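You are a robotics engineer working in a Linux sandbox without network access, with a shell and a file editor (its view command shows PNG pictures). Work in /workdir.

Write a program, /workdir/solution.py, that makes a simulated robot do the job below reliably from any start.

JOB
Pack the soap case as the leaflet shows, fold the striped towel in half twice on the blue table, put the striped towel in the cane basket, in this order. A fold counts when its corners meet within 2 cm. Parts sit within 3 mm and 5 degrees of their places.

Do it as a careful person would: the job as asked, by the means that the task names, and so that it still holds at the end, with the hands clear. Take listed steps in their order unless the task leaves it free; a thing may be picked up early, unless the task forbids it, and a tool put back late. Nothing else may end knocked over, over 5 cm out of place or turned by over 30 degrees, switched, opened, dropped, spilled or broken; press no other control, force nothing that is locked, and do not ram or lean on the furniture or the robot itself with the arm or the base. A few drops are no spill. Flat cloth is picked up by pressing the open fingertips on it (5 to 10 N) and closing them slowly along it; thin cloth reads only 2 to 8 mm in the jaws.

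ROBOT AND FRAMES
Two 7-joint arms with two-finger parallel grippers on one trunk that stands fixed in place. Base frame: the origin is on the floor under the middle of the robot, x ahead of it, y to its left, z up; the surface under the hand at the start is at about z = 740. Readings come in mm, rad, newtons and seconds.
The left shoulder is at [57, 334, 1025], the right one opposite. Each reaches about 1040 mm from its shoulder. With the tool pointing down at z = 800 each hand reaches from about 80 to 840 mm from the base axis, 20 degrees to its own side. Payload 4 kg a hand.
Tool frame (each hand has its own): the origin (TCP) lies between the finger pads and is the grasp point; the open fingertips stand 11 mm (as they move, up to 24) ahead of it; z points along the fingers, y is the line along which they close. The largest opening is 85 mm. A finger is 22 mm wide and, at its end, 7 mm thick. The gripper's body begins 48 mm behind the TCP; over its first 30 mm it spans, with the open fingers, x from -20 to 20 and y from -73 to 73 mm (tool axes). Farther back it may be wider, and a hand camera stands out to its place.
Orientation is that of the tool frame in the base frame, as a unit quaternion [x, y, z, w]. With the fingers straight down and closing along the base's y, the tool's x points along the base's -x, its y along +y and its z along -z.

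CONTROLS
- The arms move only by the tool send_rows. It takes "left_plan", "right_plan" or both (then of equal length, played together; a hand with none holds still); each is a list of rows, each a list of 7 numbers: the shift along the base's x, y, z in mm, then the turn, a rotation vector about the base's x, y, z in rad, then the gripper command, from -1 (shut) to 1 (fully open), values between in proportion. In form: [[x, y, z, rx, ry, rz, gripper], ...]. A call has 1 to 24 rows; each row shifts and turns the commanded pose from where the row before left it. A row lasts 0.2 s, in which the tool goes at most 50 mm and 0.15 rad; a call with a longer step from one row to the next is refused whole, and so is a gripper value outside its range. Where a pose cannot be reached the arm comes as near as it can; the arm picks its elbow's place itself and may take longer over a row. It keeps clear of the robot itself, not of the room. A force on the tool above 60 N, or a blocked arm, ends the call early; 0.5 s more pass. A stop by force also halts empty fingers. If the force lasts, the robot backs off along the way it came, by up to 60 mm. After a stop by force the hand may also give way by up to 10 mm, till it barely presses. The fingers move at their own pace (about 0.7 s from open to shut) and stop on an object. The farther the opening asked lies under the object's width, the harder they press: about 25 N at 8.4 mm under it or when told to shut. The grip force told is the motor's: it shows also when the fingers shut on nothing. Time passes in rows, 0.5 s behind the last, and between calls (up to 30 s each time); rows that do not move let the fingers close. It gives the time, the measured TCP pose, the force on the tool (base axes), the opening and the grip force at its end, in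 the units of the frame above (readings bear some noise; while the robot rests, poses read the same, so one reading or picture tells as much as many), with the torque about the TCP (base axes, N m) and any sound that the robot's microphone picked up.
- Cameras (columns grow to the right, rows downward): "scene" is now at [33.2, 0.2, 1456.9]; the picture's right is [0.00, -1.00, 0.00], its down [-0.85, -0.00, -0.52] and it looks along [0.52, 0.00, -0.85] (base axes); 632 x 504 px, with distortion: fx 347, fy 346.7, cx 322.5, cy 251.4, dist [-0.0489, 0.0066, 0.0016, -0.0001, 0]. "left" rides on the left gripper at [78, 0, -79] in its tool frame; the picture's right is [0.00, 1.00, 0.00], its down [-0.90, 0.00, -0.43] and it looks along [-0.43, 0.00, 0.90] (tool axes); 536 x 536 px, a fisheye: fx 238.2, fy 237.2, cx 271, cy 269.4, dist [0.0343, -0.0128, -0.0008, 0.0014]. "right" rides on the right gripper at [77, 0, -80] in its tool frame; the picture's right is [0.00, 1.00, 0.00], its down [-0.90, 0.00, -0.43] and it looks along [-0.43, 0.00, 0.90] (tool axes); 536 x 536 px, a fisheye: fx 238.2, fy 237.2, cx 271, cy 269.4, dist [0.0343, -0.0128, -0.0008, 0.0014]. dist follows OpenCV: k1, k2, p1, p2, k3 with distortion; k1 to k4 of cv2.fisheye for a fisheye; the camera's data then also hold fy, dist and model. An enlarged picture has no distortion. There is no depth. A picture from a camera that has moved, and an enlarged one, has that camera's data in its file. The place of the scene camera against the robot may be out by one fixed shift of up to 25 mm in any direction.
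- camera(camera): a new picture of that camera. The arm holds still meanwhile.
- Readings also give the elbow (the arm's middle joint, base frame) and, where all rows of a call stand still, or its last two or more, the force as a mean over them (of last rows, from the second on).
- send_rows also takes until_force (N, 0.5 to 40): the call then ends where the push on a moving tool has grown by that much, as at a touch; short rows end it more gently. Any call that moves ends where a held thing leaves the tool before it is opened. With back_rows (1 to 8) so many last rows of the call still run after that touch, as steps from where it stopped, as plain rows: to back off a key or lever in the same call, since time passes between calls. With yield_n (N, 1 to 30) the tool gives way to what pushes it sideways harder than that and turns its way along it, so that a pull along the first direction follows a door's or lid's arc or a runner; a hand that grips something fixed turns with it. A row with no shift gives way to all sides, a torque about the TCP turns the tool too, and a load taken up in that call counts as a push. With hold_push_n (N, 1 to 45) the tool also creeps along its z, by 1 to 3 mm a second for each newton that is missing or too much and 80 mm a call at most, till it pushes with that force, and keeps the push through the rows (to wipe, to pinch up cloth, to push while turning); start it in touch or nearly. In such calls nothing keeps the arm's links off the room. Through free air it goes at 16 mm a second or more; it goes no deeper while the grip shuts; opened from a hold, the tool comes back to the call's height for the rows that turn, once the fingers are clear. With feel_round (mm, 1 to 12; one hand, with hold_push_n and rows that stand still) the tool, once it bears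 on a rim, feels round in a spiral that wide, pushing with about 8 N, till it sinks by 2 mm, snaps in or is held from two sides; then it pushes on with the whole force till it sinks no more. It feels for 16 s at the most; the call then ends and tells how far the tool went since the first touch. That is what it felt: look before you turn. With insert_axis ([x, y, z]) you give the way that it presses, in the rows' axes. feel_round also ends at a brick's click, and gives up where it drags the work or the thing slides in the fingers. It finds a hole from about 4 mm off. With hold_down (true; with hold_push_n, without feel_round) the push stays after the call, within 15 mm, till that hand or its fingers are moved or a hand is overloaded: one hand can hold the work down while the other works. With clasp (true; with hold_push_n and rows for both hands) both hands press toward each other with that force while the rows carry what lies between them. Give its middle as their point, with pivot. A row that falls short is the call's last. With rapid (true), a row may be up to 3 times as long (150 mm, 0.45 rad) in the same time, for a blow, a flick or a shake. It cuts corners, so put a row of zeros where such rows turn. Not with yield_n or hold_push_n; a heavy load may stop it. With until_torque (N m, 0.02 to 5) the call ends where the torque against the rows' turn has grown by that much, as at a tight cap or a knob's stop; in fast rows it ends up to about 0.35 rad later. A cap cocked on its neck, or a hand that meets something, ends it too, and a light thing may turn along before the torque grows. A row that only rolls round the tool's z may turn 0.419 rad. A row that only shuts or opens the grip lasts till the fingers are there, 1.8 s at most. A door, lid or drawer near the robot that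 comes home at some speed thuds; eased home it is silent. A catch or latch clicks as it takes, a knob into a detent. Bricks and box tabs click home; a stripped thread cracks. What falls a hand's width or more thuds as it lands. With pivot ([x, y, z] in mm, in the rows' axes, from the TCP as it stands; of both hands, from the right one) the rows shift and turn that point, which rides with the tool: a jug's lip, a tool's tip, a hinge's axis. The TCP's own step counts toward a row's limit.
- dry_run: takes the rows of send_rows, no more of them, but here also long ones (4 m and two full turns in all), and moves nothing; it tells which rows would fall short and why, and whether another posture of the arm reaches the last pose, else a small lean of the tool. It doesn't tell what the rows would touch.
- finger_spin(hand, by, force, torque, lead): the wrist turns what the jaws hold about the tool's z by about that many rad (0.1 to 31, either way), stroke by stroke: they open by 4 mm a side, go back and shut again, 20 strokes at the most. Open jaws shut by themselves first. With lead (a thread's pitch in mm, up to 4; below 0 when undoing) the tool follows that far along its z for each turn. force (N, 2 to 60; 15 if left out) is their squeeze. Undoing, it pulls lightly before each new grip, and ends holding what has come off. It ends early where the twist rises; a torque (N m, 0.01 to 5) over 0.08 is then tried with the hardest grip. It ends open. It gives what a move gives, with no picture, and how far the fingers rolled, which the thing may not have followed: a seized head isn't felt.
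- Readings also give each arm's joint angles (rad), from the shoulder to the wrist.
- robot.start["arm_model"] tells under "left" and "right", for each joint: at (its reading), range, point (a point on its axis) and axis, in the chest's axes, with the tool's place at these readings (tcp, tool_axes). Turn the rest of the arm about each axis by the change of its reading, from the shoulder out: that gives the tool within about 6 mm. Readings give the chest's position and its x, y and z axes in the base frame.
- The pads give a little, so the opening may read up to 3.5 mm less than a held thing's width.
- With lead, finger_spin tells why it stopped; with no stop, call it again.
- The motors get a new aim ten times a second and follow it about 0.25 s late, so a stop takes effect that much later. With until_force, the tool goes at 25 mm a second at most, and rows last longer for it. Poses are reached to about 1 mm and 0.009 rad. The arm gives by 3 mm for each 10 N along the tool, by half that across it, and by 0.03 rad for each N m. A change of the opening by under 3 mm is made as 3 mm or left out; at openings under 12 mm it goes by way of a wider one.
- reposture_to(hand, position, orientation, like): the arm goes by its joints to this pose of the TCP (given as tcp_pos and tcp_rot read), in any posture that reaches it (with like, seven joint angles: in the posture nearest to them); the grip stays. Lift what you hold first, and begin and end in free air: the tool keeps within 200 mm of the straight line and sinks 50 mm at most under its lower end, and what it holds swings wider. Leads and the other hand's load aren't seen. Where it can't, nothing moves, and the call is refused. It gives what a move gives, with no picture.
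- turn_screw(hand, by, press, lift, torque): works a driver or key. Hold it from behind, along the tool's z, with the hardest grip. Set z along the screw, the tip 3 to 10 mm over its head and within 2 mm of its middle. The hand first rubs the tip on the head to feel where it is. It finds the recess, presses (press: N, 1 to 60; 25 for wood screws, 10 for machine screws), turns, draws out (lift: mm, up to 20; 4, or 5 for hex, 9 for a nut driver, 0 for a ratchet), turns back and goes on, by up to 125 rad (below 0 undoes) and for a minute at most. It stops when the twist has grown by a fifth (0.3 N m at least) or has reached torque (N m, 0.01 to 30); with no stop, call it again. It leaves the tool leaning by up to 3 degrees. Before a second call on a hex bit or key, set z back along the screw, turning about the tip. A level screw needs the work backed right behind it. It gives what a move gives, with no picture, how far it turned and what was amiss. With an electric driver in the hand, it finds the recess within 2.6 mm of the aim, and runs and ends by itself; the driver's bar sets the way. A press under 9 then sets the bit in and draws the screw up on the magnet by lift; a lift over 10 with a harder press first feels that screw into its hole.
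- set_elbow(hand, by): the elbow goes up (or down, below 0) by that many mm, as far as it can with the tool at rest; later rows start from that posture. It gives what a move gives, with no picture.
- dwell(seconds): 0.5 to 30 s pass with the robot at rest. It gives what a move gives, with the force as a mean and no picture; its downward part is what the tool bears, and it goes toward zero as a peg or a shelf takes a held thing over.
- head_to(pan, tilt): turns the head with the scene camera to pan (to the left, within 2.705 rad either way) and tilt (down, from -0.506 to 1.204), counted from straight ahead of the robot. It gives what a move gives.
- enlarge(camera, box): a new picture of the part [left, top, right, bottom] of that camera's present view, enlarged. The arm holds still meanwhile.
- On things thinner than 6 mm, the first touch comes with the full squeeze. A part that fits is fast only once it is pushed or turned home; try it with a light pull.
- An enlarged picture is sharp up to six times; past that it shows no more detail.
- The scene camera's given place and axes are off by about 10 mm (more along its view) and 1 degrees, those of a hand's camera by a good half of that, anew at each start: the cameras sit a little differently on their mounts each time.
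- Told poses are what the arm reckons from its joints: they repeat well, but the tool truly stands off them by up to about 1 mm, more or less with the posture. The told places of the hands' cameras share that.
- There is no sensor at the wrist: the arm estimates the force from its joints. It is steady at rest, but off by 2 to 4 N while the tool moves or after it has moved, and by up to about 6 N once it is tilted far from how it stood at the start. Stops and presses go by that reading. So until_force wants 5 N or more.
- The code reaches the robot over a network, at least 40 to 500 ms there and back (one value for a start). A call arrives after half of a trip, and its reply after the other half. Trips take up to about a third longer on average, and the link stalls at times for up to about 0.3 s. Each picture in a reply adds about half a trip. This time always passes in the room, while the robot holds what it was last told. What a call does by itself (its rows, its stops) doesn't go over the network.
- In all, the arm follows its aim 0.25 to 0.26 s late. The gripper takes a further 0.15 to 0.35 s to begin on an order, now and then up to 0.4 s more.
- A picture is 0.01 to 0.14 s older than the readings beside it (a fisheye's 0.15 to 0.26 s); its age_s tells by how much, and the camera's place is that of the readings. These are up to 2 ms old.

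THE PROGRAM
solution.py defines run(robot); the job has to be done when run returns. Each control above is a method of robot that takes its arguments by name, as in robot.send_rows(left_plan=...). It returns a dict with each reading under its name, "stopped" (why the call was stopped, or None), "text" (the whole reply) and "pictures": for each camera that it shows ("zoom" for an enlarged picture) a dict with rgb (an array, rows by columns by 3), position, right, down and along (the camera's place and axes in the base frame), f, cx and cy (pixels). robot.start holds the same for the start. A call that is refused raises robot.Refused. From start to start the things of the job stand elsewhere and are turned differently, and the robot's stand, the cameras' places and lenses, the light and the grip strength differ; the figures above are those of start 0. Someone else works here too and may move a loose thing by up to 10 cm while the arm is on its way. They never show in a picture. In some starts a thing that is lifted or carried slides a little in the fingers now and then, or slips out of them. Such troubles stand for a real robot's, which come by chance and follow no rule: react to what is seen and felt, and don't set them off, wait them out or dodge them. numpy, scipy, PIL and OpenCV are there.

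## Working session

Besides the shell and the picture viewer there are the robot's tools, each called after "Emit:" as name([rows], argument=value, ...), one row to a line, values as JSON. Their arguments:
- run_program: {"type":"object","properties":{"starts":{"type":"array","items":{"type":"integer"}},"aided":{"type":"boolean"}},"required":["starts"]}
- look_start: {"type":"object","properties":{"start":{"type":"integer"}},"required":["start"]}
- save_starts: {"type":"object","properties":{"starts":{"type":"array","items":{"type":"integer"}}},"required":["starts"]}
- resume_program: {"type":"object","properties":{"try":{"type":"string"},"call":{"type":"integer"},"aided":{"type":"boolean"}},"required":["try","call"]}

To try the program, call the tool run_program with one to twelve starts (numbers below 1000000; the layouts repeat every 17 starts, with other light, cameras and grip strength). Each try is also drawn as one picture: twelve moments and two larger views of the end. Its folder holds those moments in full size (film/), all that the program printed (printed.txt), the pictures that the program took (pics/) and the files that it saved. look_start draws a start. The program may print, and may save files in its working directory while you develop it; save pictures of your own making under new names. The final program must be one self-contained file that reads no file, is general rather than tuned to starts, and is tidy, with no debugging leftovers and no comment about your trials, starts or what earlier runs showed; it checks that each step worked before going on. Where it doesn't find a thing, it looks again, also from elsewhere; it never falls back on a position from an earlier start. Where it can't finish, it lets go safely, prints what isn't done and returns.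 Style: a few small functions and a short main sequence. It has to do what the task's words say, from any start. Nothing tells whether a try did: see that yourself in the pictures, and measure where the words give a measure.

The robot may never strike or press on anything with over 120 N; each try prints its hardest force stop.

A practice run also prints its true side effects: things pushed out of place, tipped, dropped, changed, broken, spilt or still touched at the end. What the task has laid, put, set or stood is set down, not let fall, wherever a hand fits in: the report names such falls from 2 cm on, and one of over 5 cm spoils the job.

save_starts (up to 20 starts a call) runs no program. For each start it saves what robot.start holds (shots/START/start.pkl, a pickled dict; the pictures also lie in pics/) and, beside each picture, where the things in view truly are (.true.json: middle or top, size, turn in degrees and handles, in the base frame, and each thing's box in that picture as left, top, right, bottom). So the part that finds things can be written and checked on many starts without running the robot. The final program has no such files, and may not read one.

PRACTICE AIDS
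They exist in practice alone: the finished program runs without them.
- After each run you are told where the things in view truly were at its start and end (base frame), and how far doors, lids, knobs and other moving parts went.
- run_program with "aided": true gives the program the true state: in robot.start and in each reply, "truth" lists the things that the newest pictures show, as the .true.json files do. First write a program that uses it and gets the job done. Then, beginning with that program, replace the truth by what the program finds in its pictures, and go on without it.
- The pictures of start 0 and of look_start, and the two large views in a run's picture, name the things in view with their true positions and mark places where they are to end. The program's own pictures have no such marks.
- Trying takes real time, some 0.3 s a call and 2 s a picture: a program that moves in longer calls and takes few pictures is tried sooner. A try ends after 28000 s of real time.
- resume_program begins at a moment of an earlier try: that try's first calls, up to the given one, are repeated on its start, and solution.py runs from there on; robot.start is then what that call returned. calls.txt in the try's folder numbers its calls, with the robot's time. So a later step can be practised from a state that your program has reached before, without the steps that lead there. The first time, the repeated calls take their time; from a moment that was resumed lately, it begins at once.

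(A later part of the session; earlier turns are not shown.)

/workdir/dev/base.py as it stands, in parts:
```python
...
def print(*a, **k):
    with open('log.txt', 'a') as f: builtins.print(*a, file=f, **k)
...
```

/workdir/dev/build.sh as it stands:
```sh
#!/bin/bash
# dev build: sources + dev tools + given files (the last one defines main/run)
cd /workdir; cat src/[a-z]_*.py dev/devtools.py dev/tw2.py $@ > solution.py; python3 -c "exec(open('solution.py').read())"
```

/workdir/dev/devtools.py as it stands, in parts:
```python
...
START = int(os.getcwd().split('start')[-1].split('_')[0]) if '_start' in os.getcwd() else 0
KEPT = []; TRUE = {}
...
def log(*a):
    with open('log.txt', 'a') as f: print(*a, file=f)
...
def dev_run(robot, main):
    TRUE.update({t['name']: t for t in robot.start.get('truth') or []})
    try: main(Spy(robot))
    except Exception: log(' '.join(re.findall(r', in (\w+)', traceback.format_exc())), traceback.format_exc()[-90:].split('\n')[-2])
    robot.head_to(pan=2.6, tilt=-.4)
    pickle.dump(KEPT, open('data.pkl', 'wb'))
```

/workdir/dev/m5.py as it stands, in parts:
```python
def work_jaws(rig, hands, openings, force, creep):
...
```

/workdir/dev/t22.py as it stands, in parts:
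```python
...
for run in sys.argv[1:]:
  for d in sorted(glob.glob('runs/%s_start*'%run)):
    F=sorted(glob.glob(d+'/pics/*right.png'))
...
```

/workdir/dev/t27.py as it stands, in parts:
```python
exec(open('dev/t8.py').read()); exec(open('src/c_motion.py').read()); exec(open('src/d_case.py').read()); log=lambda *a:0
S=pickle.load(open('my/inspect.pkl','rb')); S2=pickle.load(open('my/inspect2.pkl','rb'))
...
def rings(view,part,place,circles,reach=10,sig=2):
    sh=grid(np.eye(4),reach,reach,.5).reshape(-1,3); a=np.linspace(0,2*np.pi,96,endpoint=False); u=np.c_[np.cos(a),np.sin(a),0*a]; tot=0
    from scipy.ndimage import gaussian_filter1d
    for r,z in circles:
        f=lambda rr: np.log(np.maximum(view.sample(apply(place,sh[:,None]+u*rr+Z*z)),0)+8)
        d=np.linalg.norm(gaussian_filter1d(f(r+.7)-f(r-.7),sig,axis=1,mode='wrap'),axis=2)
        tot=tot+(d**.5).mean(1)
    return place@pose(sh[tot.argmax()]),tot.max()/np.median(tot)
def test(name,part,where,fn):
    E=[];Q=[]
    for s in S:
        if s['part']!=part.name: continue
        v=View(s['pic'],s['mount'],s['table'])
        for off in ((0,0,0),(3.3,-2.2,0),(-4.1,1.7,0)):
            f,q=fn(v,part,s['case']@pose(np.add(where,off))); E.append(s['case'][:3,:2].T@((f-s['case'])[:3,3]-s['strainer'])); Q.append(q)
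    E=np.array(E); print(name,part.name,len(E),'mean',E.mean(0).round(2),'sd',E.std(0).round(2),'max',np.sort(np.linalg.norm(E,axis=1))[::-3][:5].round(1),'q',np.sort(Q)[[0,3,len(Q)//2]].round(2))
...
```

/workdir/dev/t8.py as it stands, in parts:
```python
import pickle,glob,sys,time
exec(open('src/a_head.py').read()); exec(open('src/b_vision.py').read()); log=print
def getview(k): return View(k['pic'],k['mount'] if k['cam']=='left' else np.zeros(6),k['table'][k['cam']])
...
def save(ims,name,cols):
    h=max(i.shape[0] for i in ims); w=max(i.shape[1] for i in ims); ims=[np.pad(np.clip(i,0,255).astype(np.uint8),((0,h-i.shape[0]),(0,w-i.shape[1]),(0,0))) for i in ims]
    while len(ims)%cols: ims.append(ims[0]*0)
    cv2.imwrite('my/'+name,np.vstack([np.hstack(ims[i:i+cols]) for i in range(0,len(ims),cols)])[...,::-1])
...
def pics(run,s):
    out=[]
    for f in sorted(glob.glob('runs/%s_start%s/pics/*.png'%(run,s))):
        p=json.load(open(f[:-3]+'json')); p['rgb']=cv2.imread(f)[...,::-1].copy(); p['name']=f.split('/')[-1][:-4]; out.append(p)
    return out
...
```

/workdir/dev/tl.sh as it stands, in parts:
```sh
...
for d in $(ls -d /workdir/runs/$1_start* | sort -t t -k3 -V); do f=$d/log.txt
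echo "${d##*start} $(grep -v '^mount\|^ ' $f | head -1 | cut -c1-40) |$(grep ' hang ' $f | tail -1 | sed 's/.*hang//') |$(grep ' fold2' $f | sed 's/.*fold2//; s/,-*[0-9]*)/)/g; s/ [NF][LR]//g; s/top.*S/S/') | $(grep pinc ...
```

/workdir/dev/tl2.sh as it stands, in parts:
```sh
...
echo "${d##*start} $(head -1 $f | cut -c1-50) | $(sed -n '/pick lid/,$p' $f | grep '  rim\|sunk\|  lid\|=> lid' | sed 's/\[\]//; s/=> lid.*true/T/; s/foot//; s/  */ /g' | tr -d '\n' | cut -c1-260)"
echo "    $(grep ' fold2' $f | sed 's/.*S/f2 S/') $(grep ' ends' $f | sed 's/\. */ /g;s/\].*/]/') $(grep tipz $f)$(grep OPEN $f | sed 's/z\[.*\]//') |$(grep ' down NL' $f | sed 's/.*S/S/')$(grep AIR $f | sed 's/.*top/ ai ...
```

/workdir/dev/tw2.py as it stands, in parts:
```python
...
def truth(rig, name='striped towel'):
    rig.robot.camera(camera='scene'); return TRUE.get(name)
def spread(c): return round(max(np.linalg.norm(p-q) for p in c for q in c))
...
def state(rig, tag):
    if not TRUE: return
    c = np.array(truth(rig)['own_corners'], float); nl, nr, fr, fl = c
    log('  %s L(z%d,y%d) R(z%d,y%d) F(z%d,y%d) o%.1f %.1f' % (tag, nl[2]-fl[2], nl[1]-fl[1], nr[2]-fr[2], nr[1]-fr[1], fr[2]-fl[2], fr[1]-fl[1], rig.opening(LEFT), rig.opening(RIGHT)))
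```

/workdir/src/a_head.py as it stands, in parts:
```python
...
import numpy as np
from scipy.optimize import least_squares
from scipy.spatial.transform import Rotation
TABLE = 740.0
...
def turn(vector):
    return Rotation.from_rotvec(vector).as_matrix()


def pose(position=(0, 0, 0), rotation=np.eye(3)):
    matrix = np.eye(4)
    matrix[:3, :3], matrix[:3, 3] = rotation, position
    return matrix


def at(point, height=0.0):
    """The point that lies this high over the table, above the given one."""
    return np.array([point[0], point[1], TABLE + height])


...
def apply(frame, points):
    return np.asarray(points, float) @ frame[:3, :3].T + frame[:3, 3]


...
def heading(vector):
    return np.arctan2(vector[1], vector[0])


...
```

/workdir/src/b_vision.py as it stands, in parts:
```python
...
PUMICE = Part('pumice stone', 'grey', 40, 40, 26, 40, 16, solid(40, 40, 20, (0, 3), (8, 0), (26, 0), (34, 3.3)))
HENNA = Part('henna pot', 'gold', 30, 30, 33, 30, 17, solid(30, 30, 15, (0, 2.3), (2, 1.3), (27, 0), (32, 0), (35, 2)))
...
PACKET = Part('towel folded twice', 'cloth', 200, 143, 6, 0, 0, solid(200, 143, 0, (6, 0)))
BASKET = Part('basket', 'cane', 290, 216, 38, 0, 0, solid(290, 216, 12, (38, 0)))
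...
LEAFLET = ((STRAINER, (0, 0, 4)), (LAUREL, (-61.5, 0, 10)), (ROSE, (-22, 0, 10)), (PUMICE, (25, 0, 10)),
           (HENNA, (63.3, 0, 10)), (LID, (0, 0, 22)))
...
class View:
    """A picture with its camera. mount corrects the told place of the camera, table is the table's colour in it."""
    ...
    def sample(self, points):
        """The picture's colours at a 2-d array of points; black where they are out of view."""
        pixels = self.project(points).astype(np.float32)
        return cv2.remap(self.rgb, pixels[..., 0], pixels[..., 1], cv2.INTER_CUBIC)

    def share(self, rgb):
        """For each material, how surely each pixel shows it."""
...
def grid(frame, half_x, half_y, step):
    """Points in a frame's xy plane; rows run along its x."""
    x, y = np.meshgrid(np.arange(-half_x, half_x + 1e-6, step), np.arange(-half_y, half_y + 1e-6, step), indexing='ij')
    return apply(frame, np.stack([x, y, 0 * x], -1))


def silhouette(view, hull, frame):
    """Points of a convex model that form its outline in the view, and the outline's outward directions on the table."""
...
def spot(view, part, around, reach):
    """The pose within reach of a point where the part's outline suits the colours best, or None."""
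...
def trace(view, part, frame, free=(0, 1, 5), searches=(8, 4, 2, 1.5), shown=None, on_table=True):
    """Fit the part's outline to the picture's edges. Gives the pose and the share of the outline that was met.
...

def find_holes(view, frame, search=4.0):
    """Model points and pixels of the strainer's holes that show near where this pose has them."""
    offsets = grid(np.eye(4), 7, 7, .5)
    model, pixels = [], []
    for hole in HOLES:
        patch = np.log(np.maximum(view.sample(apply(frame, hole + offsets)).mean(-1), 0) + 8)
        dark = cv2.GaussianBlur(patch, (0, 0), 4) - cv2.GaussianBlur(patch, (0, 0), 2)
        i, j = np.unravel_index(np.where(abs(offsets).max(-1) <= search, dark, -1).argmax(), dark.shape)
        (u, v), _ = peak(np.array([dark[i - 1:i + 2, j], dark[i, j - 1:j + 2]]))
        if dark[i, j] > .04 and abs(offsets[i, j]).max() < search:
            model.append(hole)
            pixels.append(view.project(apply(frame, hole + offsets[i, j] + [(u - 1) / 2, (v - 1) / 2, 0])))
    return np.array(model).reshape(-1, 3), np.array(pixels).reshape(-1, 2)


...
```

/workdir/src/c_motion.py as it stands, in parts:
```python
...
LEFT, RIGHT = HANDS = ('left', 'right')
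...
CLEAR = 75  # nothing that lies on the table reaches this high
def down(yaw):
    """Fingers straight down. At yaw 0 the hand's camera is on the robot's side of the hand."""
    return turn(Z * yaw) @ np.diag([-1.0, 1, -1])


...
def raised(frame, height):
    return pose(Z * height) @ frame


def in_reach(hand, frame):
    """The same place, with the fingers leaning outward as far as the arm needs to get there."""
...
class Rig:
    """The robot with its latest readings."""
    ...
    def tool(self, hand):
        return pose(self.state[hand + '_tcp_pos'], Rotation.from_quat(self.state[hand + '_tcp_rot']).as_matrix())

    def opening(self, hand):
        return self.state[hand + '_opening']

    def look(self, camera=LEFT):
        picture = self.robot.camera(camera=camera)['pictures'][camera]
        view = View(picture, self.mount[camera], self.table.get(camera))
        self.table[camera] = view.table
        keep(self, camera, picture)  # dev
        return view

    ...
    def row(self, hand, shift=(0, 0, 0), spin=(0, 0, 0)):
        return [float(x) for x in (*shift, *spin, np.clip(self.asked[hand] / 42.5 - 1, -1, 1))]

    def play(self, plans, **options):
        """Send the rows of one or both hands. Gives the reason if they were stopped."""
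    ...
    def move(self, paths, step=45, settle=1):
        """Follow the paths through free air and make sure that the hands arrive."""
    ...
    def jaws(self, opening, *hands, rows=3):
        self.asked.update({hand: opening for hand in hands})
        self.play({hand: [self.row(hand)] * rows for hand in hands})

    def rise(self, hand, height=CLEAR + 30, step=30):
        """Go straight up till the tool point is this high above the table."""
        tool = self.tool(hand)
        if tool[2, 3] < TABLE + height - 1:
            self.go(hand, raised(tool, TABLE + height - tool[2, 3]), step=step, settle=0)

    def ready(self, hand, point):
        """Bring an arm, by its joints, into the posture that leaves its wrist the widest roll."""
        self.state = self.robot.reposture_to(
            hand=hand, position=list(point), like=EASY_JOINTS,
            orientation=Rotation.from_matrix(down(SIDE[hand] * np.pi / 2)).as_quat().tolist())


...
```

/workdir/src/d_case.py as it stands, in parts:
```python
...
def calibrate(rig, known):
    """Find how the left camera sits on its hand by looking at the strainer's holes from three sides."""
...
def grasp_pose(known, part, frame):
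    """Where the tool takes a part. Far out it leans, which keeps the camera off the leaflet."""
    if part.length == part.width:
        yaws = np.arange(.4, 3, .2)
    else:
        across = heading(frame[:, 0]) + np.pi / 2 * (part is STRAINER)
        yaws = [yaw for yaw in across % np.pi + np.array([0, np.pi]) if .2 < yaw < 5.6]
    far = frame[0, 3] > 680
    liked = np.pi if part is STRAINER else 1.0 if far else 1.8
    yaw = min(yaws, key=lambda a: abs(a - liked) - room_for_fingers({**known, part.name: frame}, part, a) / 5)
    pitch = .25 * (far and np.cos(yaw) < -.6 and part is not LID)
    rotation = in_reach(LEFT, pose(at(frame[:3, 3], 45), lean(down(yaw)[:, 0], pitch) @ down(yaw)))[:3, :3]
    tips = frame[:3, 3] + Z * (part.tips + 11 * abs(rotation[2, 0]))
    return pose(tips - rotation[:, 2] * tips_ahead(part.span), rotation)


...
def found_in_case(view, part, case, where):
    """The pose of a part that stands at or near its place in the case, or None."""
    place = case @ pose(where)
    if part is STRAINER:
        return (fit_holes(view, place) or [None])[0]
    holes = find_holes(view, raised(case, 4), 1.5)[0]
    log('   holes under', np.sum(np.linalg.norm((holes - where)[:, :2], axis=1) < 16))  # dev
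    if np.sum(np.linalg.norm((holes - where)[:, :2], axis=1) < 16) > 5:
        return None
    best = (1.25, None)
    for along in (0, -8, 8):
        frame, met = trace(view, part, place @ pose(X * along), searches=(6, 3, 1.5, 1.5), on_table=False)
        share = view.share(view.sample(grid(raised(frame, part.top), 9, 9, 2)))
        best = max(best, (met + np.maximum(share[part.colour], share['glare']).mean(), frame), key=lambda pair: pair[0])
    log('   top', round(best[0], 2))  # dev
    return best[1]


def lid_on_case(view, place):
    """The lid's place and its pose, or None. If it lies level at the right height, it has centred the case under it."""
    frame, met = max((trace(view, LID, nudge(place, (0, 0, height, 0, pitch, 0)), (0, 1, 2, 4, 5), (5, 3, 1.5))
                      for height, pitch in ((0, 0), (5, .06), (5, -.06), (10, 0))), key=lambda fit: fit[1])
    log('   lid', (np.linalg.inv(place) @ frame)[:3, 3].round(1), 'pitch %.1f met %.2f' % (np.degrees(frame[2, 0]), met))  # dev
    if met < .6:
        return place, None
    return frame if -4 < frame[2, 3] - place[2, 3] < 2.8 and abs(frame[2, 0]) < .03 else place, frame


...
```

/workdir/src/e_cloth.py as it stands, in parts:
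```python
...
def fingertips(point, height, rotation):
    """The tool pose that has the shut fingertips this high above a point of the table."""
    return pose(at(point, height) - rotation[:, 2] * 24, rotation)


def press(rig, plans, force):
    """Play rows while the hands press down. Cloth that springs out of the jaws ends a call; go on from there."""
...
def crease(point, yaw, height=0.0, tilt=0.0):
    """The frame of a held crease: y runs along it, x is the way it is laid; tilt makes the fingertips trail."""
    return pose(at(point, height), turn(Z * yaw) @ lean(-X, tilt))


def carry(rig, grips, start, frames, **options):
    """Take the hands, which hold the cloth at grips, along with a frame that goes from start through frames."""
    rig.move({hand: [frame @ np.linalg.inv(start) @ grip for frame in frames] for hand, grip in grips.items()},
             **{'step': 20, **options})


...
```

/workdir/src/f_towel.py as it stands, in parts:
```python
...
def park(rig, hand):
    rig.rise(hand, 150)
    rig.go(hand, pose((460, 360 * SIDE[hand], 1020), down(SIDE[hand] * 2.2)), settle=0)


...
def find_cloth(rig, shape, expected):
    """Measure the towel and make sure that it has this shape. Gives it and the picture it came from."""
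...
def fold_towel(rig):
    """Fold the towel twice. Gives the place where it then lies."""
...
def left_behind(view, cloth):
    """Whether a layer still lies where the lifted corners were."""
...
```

```bash
cd /workdir; cat > dev/t28.py <<'E'
__name__='x'; exec(open('dev/t27.py').read())
def vote(view, part, place):
    shifts = grid(np.eye(4), 10, 10, 1).reshape(-1, 3)
    poses, scores = [], []
    for yaw in np.linspace(-.3, .3, 7) if part.length != part.width else [0]:
        frame = place @ pose(rotation=turn(Z * yaw))
        points, normals = silhouette(view, part.hull, frame)
        edge = apply(frame, points) + shifts[:, None]
        if part is PUMICE:
            inner, outer = (np.log(np.maximum(view.sample(edge + normals * d), 0) + 8) for d in (-W, W))
            steps = np.linalg.norm(cv2.blur(inner - outer, (B, 1)), axis=2) ** .5
        else:
            inner, outer = (view.share(view.sample(edge[:, ::4] + normals[::4] * d)) for d in (-D, D))
            steps = inner[part.colour] - outer[part.colour]
            if part is HENNA: steps += inner['glare'] - outer['glare']
        poses += [pose(shift) @ frame for shift in shifts]
        scores += list(steps.mean(1))
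    return poses[np.argmax(scores)], max(scores)
W,B=.7,11
t0=time.time()
for D in (1,1.5,2):
    for part,where in (*LEAFLET[1:3],LEAFLET[4]):
        test('D%.1f'%D,part,where,lambda v,p,f:trace(v,p,vote(v,p,f)[0],searches=(1.5,1),on_table=False))
print(time.time()-t0)
part,where=LEAFLET[3]
for W,B in ((.7,11),(1,11),(.7,19),(.5,15)):
    test('W%.1f B%d'%(W,B),part,where,vote); test('  +trace',part,where,lambda v,p,f:trace(v,p,vote(v,p,f)[0],searches=(1,1),on_table=False))
E
python3 dev/t28.py | cut -c1-150
```

```text
D1.0 laurel soap 93 mean [-0.23 -0.07] sd [0.54 0.46] max [2.1 1.2 1.2 1.1 1. ] q [0.66 0.71 0.96]
D1.0 rose soap 87 mean [-0.15 -0.04] sd [0.66 0.46] max [4.2 1.4 1.1 1.1 1.1] q [0.71 0.71 0.98]
D1.0 henna pot 81 mean [-0.13  0.05] sd [0.62 0.57] max [1.4 1.3 1.3 1.2 1.1] q [0.83 0.89 0.99]
D1.5 laurel soap 93 mean [-0.21 -0.07] sd [0.56 0.46] max [2.1 1.2 1.2 1.1 1. ] q [0.66 0.72 0.96]
D1.5 rose soap 87 mean [-0.2  -0.04] sd [0.47 0.46] max [1.4 1.1 1.1 1.1 1. ] q [0.7  0.71 0.98]
D1.5 henna pot 81 mean [-0.13  0.05] sd [0.62 0.57] max [1.4 1.3 1.2 1.2 1.1] q [0.82 0.89 0.99]
D2.0 laurel soap 93 mean [-0.15 -0.07] sd [0.48 0.46] max [1.7 1.2 1.2 1.1 0.9] q [0.69 0.73 0.96]
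D2.0 rose soap 87 mean [-0.15 -0.04] sd [0.66 0.46] max [4.2 1.4 1.1 1.1 1.1] q [0.71 0.74 0.98]
D2.0 henna pot 81 mean [-0.13  0.05] sd [0.62 0.57] max [1.4 1.3 1.2 1.2 1.1] q [0.82 0.89 0.99]
120.49980688095093
W0.7 B11 pumice stone 108 mean [-0.06 -0.1 ] sd [1.08 0.61] max [2.8 2.6 2.3 2.1 1.9] q [0.6  0.62 0.73]
  +trace pumice stone 108 mean [ 0.15 -0.16] sd [0.97 0.53] max [2.7 2.6 1.7 1.5 1.5] q [0.5  0.53 0.76]
W1.0 B11 pumice stone 108 mean [-0.08 -0.14] sd [0.91 0.55] max [2.7 2.  1.9 1.8 1.6] q [0.71 0.71 0.83]
  +trace pumice stone 108 mean [ 0.07 -0.19] sd [0.88 0.51] max [2.8 1.7 1.5 1.5 1.5] q [0.53 0.59 0.75]
W0.7 B19 pumice stone 108 mean [-0.03 -0.13] sd [1.07 0.61] max [3.  2.4 2.3 2.1 1.9] q [0.59 0.61 0.72]
  +trace pumice stone 108 mean [ 0.15 -0.18] sd [0.95 0.54] max [2.8 2.6 1.7 1.5 1.5] q [0.53 0.54 0.75]
W0.5 B15 pumice stone 108 mean [ 0.1  -0.09] sd [1.23 0.64] max [3.  2.8 2.5 2.3 2.3] q [0.52 0.53 0.63]
  +trace pumice stone 108 mean [ 0.23 -0.14] sd [1.05 0.54] max [2.8 2.7 2.6 1.7 1.5] q [0.5  0.53 0.75]
```

```bash
cd /workdir; python3 - <<'E'
p='src/b_vision.py'; s=open(p).read()
s=s.replace('''def find_holes(view, frame, search=4.0):''','''def by_colour(view, part, place):
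    """The pose near this one at which the part's colour fills its outline best."""
    shifts, fits = grid(np.eye(4), 10, 10, 1).reshape(-1, 1, 3), []
    for yaw in np.linspace(-.3, .3, 7):
        frame = place @ pose(rotation=turn(Z * yaw))
        points, normals = (a[::4] for a in silhouette(view, part.hull, frame))
        shares = [view.share(view.sample(apply(frame, points) + shifts + normals * out))[part.colour] for out in range(-3, 4)]
        score = (sum(shares[:3]) - sum(shares[4:])).mean(1)
        fits.append((score.max(), pose(shifts[score.argmax(), 0]) @ frame))
    return max(fits, key=lambda fit: fit[0])[1]


def by_circles(view, part, place):
    """The pose near this one at which both edges round the top of a round part show best."""
    shifts, score = grid(np.eye(4), 10, 10, .5).reshape(-1, 1, 3), 0
    spokes = np.array([turn(Z * angle) @ X for angle in np.arange(96) * np.pi / 48])
    for radius, _, height in part.hull[-72::36]:
        inner, outer = (view.sample(apply(place, shifts + spokes * (radius + out) + Z * height)) for out in (-.7, .7))
        steps = gaussian_filter1d(np.log((inner.clip(0) + 8) / (outer.clip(0) + 8)), 3, axis=1, mode='wrap')
        score = score + np.sqrt(np.linalg.norm(steps, axis=2)).mean(1)
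    return place @ pose(shifts[score.argmax(), 0])


def find_holes(view, frame, search=4.0):''')
open(p,'w').write(s)
p='src/a_head.py'; s=open(p).read()
s=s.replace("from scipy.optimize","from scipy.ndimage import gaussian_filter1d\nfrom scipy.optimize"); open(p,'w').write(s)
p='src/d_case.py'; s=open(p).read()
a=s.index("    best = (1.25, None)\n"); b=s.index("def lid_on_case")
s=s[:a]+'''    if part.length == part.width:
        frame = by_circles(view, part, place)
        met = trace(view, part, frame, searches=(1,), on_table=False)[1]
    else:
        frame, met = trace(view, part, by_colour(view, part, place), searches=(1.5, 1), on_table=False)
    share = view.share(view.sample(grid(raised(frame, part.top), 9, 9, 2)))
    own = np.maximum(share[part.colour], share['glare']).mean()
    log('   top', round(met, 2), round(own, 2)); found_in_case.q = met, own  # dev
    return frame if met + own > 1.1 else None


'''+s[b:]
open(p,'w').write(s)
E
cat > dev/t28.py <<'E'
__name__='x'; exec(open('dev/t27.py').read())
find_holes=lambda *a:(np.zeros((0,3)),0)
def fn(v,p,f):
    r=found_in_case(v,p,f,(0,0,0)); return r,sum(found_in_case.q)
for part,where in LEAFLET[1:5]: test('',part,where,fn)
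# empty places: the place of the next part in the picture of the one before
for k in (1,2,3):
    part,where=LEAFLET[k+1]; Q=[]
    for s in S:
        if s['part']==LEAFLET[k][0].name: found_in_case(View(s['pic'],s['mount'],s['table']),part,s['case'],where); Q.append(sum(found_in_case.q))
    print('empty',part.name,np.sort(Q)[-5:].round(2))
E
python3 dev/t28.py | cut -c1-150
```

```text
 laurel soap 93 mean [-0.19 -0.07] sd [0.52 0.46] max [2.1 1.2 1.2 1.1 1. ] q [1.61 1.65 1.9 ]
 rose soap 87 mean [-0.2  -0.04] sd [0.47 0.46] max [1.4 1.1 1.1 1.1 1. ] q [1.68 1.71 1.94]
 pumice stone 108 mean [-0.02 -0.16] sd [0.8  0.56] max [2.  1.7 1.7 1.6 1.5] q [1.46 1.51 1.65]
 henna pot 81 mean [-0.24  0.01] sd [0.66 0.61] max [1.6 1.5 1.5 1.5 1.3] q [1.78 1.85 1.94]
empty rose soap [0.78 0.79 0.79 0.82 0.85]
empty pumice stone [1.51 1.54 1.55 1.58 1.61]
empty henna pot [0.72 0.72 0.73 0.75 0.76]
```

```bash
cd /workdir; sed -i 's/return frame if met + own > 1.1 else None/return frame if met + own > 1.2 else None/' src/d_case.py
for r in 056 057 058 059 060; do for d in runs/${r}_start*; do s=${d##*start}; f=$d/log.txt; grep -q ' fold2' $f && echo "$((s%17)) $s $(grep ' fold1' $f | sed 's/.*fold1//; s/,-*[0-9]*)/)/g; s/ [NF][LR]//g; s/top.*//') $(grep ' hang ' $f | tail -1 | sed 's/.*hang//') |$(grep ' fold2' $f | sed 's/.*fold2//; s/,-*[0-9]*)/)/g; s/ [NF][LR]//g; s/top.*S/S/')"; done; done | sort -n | awk '{$3="";print}' | tr -s ' '
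```

```text
0 3672 L(z-1,y12) R(z6,y-6) F(z-1,y-1) o2.4 4.3 |(-1,1)(1,-2)(1,7)(0,-6) S 13
0 3876 L(z0,y10) R(z5,y-5) F(z1,y2) o2.0 3.5 |(-2,0)(2,-1)(2,8)(-1,-6) S 14
0 4165 L(z-2,y9) R(z7,y-3) F(z-3,y-6) o2.8 2.8 |(1,7)(0,-6)(-2,0)(1,-2) S 14
0 4488 L(z-2,y12) R(z4,y-5) F(z-1,y-2) o2.3 3.1 |(-2,2)(0,-4)(2,6)(0,-4) S 10
1 3690 L(z-1,y8) R(z5,y-9) F(z0,y0) o2.0 4.1 |(-1,3)(1,-4)(1,6)(-1,-4) S 10
1 3894 L(z-2,y9) R(z6,y-2) F(z-2,y-2) o2.3 3.2 |(0,3)(-1,-3)(-1,3)(1,-3) S 8
1 4302 L(z-1,y14) R(z5,y-2) F(z0,y0) o2.1 3.2 |(0,7)(1,-5)(0,1)(0,-3) S 13
1 4489 L(z0,y14) R(z8,y0) F(z-2,y-2) o2.4 3.1 |(0,3)(-1,-3)(-1,4)(1,-3) S 8
2 3708 L(z-1,y14) R(z4,y-2) F(z1,y1) o1.9 2.8 |(-1,2)(1,-2)(1,6)(0,-5) S 11
2 3912 L(z-1,y11) R(z3,y-6) F(z2,y2) o2.4 3.5 |(-1,5)(1,-4)(1,3)(0,-5) S 10
2 4320 L(z-2,y12) R(z4,y-3) F(z0,y-2) o2.0 3.2 |(0,7)(0,-5)(0,2)(0,-4) S 13
2 4490 L(z-1,y13) R(z4,y-6) F(z1,y1) o2.4 3.1 |(0,6)(0,-5)(0,3)(0,-5) S 12
3 3726 L(z-1,y12) R(z4,y-7) F(z0,y-2) o2.1 4.0 |(-1,1)(1,-2)(0,6)(0,-6) S 12
3 3930 L(z0,y15) R(z6,y-3) F(z-1,y1) o2.1 3.1 |(-2,4)(0,-3)(2,6)(0,-7) S 13
3 4338 L(z0,y13) R(z2,y-6) F(z2,y0) o2.3 3.0 |(-1,7)(0,-5)(1,2)(-1,-4) S 13
3 4491 L(z0,y13) R(z4,y-4) F(z2,y2) o2.4 3.2 |(0,5)(0,-6)(0,4)(0,-4) S 12
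4 3744 L(z-1,y11) R(z5,y0) F(z0,y1) o2.0 2.8 |(-1,1)(1,-2)(2,6)(-1,-6) S 12
4 4186 L(z-1,y13) R(z6,y-2) F(z-2,y-3) o2.4 3.1 |(0,8)(0,-6)(-1,0)(0,-2) S 15
4 4492 L(z0,y14) R(z6,y-1) F(z-1,y-2) o2.1 3.9 |(-1,3)(1,-3)(1,6)(-1,-6) S 12
5 3762 L(z-2,y9) R(z5,y0) F(z-2,y-4) o2.0 3.6 |(1,2)(-2,-4)(-1,2)(3,0) S 8
5 3966 L(z0,y16) R(z4,y-4) F(z1,y3) o1.9 3.2 |(0,8)(0,-6)(1,3)(0,-5) S 15
5 4289 L(z-1,y14) R(z4,y-6) F(z1,y3) o2.0 4.0 |(-1,2)(0,-1)(-1,6)(1,-7) S 13
5 4493 L(z-2,y10) R(z8,y0) F(z-3,y-3) o2.4 4.0 |(-1,6)(0,-4)(-1,2)(1,-3) S 11
6 3984 L(z-1,y11) R(z4,y-7) F(z1,y3) o2.0 4.0 |(0,4)(0,-4)(0,4)(-1,-5) S 9
6 4273 L(z-2,y10) R(z3,y-7) F(z1,y-2) o2.0 3.6 |(-1,6)(0,-6)(1,4)(1,-3) S 13
6 4494 L(z-1,y13) R(z6,y-2) F(z-2,y-4) o2.8 3.2 |(0,10)(0,-7)(-2,-2)(2,0) S 17
7 3781 L(z-1,y15) R(z5,y-4) F(z1,y0) o2.0 2.8 |(-2,5)(0,-6)(2,6)(0,-6) S 12
7 4206 L(z-1,y11) R(z5,y-6) F(z0,y0) o2.0 3.9 |(-1,3)(0,-5)(1,6)(0,-5) S 11
7 4495 L(z0,y13) R(z6,y-4) F(z0,y0) o2.0 3.1 |(-1,2)(0,-4)(1,6)(-1,-5) S 11
8 3799 L(z-2,y8) R(z7,y1) F(z-2,y-5) o2.8 3.6 |(0,4)(0,-2)(-2,0)(2,-2) S 9
8 4020 L(z1,y14) R(z6,y-3) F(z-1,y-2) o2.0 4.0 |(0,5)(1,-3)(0,3)(0,-5) S 10
8 4360 L(z0,y13) R(z8,y-1) F(z-3,y-5) o1.9 3.6 |(0,6)(0,-6)(0,3)(0,-4) S 13
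8 4496 L(z-1,y11) R(z4,y-5) F(z0,y1) o2.0 4.0 |(-2,2)(0,-4)(2,6)(0,-5) S 11
9 3817 L(z-2,y9) R(z7,y-1) F(z-2,y-4) o2.7 3.2 |(0,6)(1,-4)(-2,-1)(1,-2) S 11
9 4225 L(z-1,y13) R(z7,y-1) F(z-2,y-2) o2.4 3.1 |(0,7)(0,-5)(-1,1)(0,-4) S 13
9 4497 L(z0,y14) R(z5,y-1) F(z0,y-2) o2.0 3.2 |(-1,4)(1,-4)(1,2)(0,-1) S 10
10 3835 L(z-2,y8) R(z6,y-3) F(z-2,y-3) o2.4 3.3 |(0,5)(0,-5)(0,2)(0,-3) S 11
10 4056 L(z-1,y13) R(z5,y-3) F(z-1,y-5) o2.1 3.5 |(-1,2)(0,-4)(2,6)(-1,-4) S 10
10 4379 L(z-2,y7) R(z7,y-4) F(z-2,y-4) o2.4 4.1 |(0,4)(0,-5)(0,3)(0,-2) S 10
10 4498 L(z0,y15) R(z5,y0) F(z0,y-3) o2.4 3.2 |(1,6)(0,-4)(0,0)(0,-2) S 10
11 4074 L(z-1,y16) R(z3,y-6) F(z1,y3) o2.0 3.1 |(-1,7)(0,-5)(0,2)(0,-5) S 13
11 4244 L(z-2,y13) R(z3,y-8) F(z1,y4) o2.0 2.9 |(-2,0)(0,-2)(2,6)(0,-4) S 11
11 4482 L(z-1,y15) R(z6,y-2) F(z-2,y-2) o1.9 2.9 |(0,6)(0,-5)(-1,3)(1,-4) S 12
11 4499 L(z-1,y14) R(z6,y-3) F(z-1,y1) o2.1 3.8 |(-1,3)(1,-3)(0,6)(0,-5) S 11
12 4092 L(z-1,y15) R(z4,y-5) F(z0,y-1) o1.9 2.7 |(-1,4)(0,-5)(2,4)(0,-3) S 10
12 4398 L(z-1,y14) R(z5,y-8) F(z1,y3) o2.0 4.0 |(0,5)(0,-5)(0,4)(0,-3) S 11
13 4110 L(z-1,y12) R(z5,y-2) F(z0,y0) o1.9 3.2 |(0,4)(0,-4)(2,4)(0,-4) S 10
13 4416 L(z0,y20) R(z7,y-4) F(z-2,y1) o2.4 4.1 |(-1,8)(1,-5)(-1,2)(0,-5) S 14
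14 4128 L(z0,y13) R(z3,y-5) F(z2,y1) o2.1 3.2 |(0,7)(0,-6)(1,2)(0,-4) S 14
14 4434 L(z0,y16) R(z6,y0) F(z-1,y0) o2.0 3.2 |(-2,4)(0,-2)(2,4)(0,-6) S 10
15 4146 L(z0,y14) R(z7,y-1) F(z-2,y0) o2.0 3.2 |(0,4)(0,-4)(0,4)(0,-5) S 9
15 4452 L(z0,y13) R(z5,y-4) F(z0,y0) o2.1 4.0 |(-2,-2)(1,-1)(1,8)(-1,-6) S 14
16 3875 L(z-2,y14) R(z5,y-5) F(z0,y2) o2.1 3.2 |(-2,6)(0,-6)(2,5)(0,-5) S 13
16 4164 L(z0,y14) R(z3,y-6) F(z2,y2) o2.2 3.2 |(-1,5)(0,-4)(1,4)(-1,-6) S 11
16 4470 L(z0,y16) R(z3,y-7) F(z2,y4) o1.9 2.7 |(-2,2)(0,-3)(2,6)(-1,-5) S 11
```

```bash
cd /workdir; cat > dev/t29.py <<'E'
exec(open('dev/t8.py').read())
ims=[]
for run in sys.argv[1:]:
  for d in sorted(glob.glob('runs/%s_start*'%run)):
    s=d.split('start')[-1]; P=[p for p in pics(run,s) if p['name'].endswith('right')]
    if len(P)<6: continue
    v=View(P[-1],np.zeros(6),View(P[1]).table); b=spot(v,BASKET,at(v.frame[:3,3]),130)
    if b is None: continue
    im=np.clip(v.sample(grid(raised(b,8) if 0 else pose(Z*8)@b,150,112,.9))[::-1,::-1],0,255); im=np.clip(im*(220/np.percentile(im,98)),0,255).copy(); cv2.putText(im,s,(2,14),0,.5,(0,255,0),1); ims.append(im)
save(ims,'a1.png',6)
E
python3 dev/t29.py 061
```

```text
(no output)
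```

View /workdir/my/a1.png

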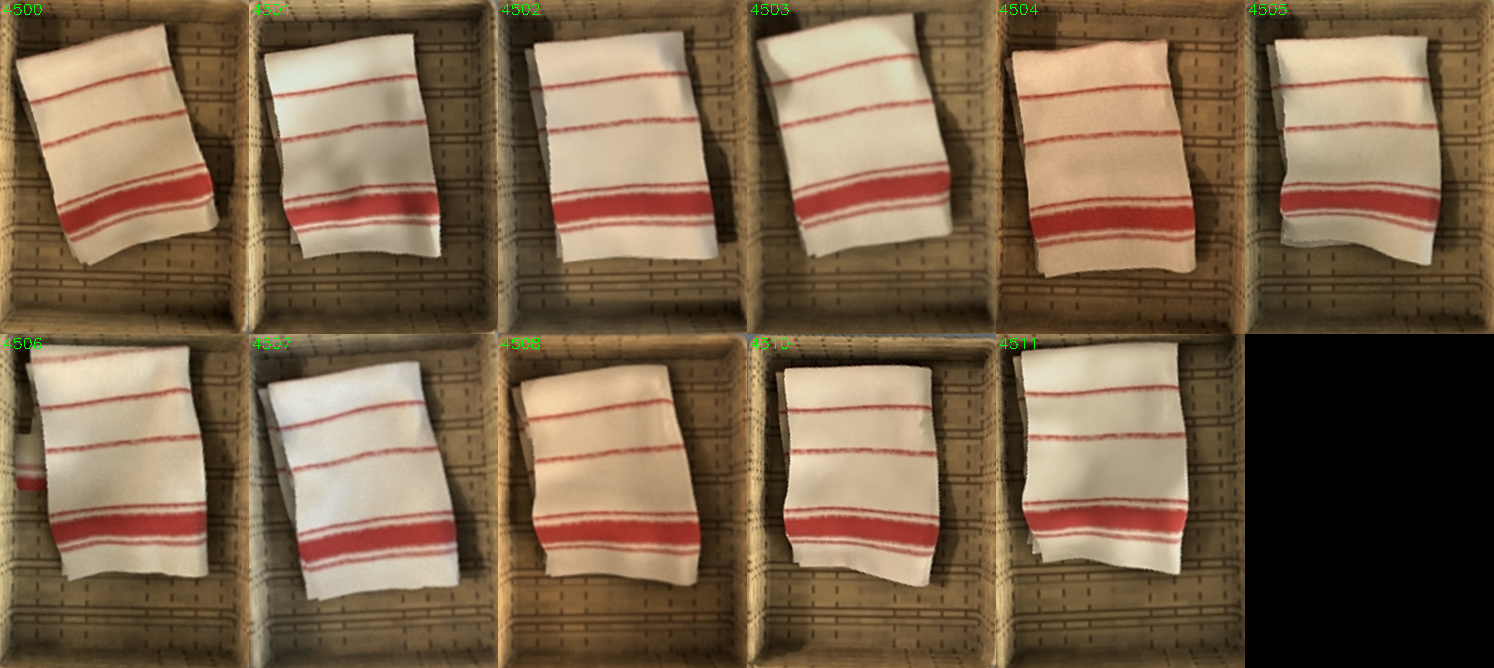

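```bash
cd /workdir; cat > dev/m10.py <<'E'
def S(rig, along):
    t = truth(rig); c = np.array(t['own_corners'], float); d = (c - c.mean(0)) @ along
    return spread(c), '%d/%d/t%d' % (spread(c), round(d[1] - d[0]), t['top_z'] - 741)
def flatten(rig, corners, along, pull, gap):
    def tips(height):
        point = corners + along * 60 - np.cross(Z, along) * 22
        return in_reach(RIGHT, fingertips(point, height, down(heading(along) - np.pi / 2)))
    rig.jaws(50, RIGHT, rows=5); rig.rise(RIGHT, 90); rig.asked[RIGHT] = 25
    rig.move({RIGHT: [tips(66), tips(20)]}, step=30)
    press(rig, {RIGHT: [rig.row(RIGHT)] * 8 + [rig.row(RIGHT, along * pull / 10)] * 10 + [rig.row(RIGHT)]}, 7)
    low = raised(rig.tool(RIGHT), gap); z = apply(rig.tool(RIGHT), Z * 23.3)[2] - TABLE
    rig.move({RIGHT: [low]}, step=10); a = S(rig, along)[1]
    side = np.cross(Z, along) * 26
    rig.move({RIGHT: [pose(side) @ low, pose(side - along * (pull + 95)) @ low]}, step=14)
    rig.rise(RIGHT); return 'z%.0f ' % z + a
def cycle(rig, cloth, opening, inset, F, extra, gap):
    side = 24; along, yaw = cloth.frame[:3, 0], heading(cloth.frame[:, 0])
    def grip(inset): return fingertips(apply(cloth.frame, (inset + opening / 2 - cloth.size[0] / 2, cloth.size[1] / 2 - side - 12, 0)), 4, down(yaw - np.pi / 2))
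    g = grip(inset); rig.asked[RIGHT] = opening
    rig.move({RIGHT: [raised(g, CLEAR), raised(g, 10)]})
    press(rig, {RIGHT: [rig.row(RIGHT)] * 8}, F)
    if extra:
        work_jaws(rig, [RIGHT], [*np.linspace(opening, opening - extra, round(extra / 6) + 1)[1:], *[opening - extra] * 2], F, -along)
        rig.play({RIGHT: [rig.row(RIGHT, Z * 6)] * 2})
        shift = (raised(grip(inset - 2), 10) - rig.tool(RIGHT))[:3, 3]; rows = []
        for o in np.linspace(opening - extra, opening, 5)[1:]: rig.asked[RIGHT] = o; rows.append(rig.row(RIGHT, shift / 4))
        rig.play({RIGHT: rows}); rig.look(RIGHT); KEPT[-1]['tag'] = 'hump'
        press(rig, {RIGHT: [rig.row(RIGHT)] * 8}, F)
    work_jaws(rig, [RIGHT], [*np.linspace(opening, 15, round(opening / 6 - 1.5))[1:], 0, 0, 0, 0], F, -along); O = [rig.opening(RIGHT)]; gf = rig.state['right_grip_force']
    start = crease(apply(rig.tool(RIGHT), Z * 24), yaw); grips = {RIGHT: fingertips(start[:3, 3], 3, down(yaw - np.pi / 2))}
    def through(*steps, **options): carry(rig, grips, start, [crease(start[:3, 3] + along * far, yaw, height) for far, height in steps], **options)
    through((0, 8), (0, 20), (15, 60), step=10, settle=2); O.append(rig.opening(RIGHT))
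    v = rig.look(RIGHT); KEPT[-1]['tag'] = 'lifted'; lost = left_behind(v, cloth)
    if not lost:
        through((37, 92), (74, 143), (74, 183), settle=3); O.append(rig.opening(RIGHT))
        c = np.array(truth(rig)['own_corners'], float); z = (c[:, 2] - 741 - 183).astype(int); lost = 2 * (z.min() < -80)
        through((90, 143), (90, 128), (70, 103), (40, 78), (-45, 24)); through((-22, 7), step=10)
    else:
        z = ''; through((-15, 28), (-22, 7), step=10)
    a = flatten(rig, start[:3, 3] - along * 22, along, 64 + extra * .7, gap); s, b = S(rig, along)
    log('CYC', '%d,%d,%d,x%d,g%d' % (opening, inset, F, extra, gap), 'o', *O, 'gf%d' % gf, 'LOST%d' % lost if lost else '', z, a, b)
    return s
def main(robot):
    rig = Rig(robot); V = START//17 % 12
    rig.ready(RIGHT, (420, -380, 1040)); rig.ready(LEFT, (520, 340, 1040))
    calibrate(rig, {}); place = fold_towel(rig)
    for prm in variant(V):
        cloth, view = find_cloth(rig, PACKET, place); place = cloth.frame[:3, 3]; park(rig, LEFT)
        if cycle(rig, cloth, *prm) > 24: break
def run(robot): dev_run(robot, main)
E
cat > dev/v.py <<'E'
P = [(80,12,16,0),(76,12,16,30),(85,10,14,0),(76,12,16,40)]
def variant(V): return [(*P[(V+k) % 4], (6, 9, 6)[V % 3]) for k in range(4)]
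E
dev/build.sh dev/m10.py dev/v.py; python3 -c "print([4692+V*17+(V*3+1)%17 for V in range(12)])"
```

```text
[4693, 4713, 4733, 4753, 4773, 4793, 4796, 4816, 4836, 4856, 4876, 4879]
```

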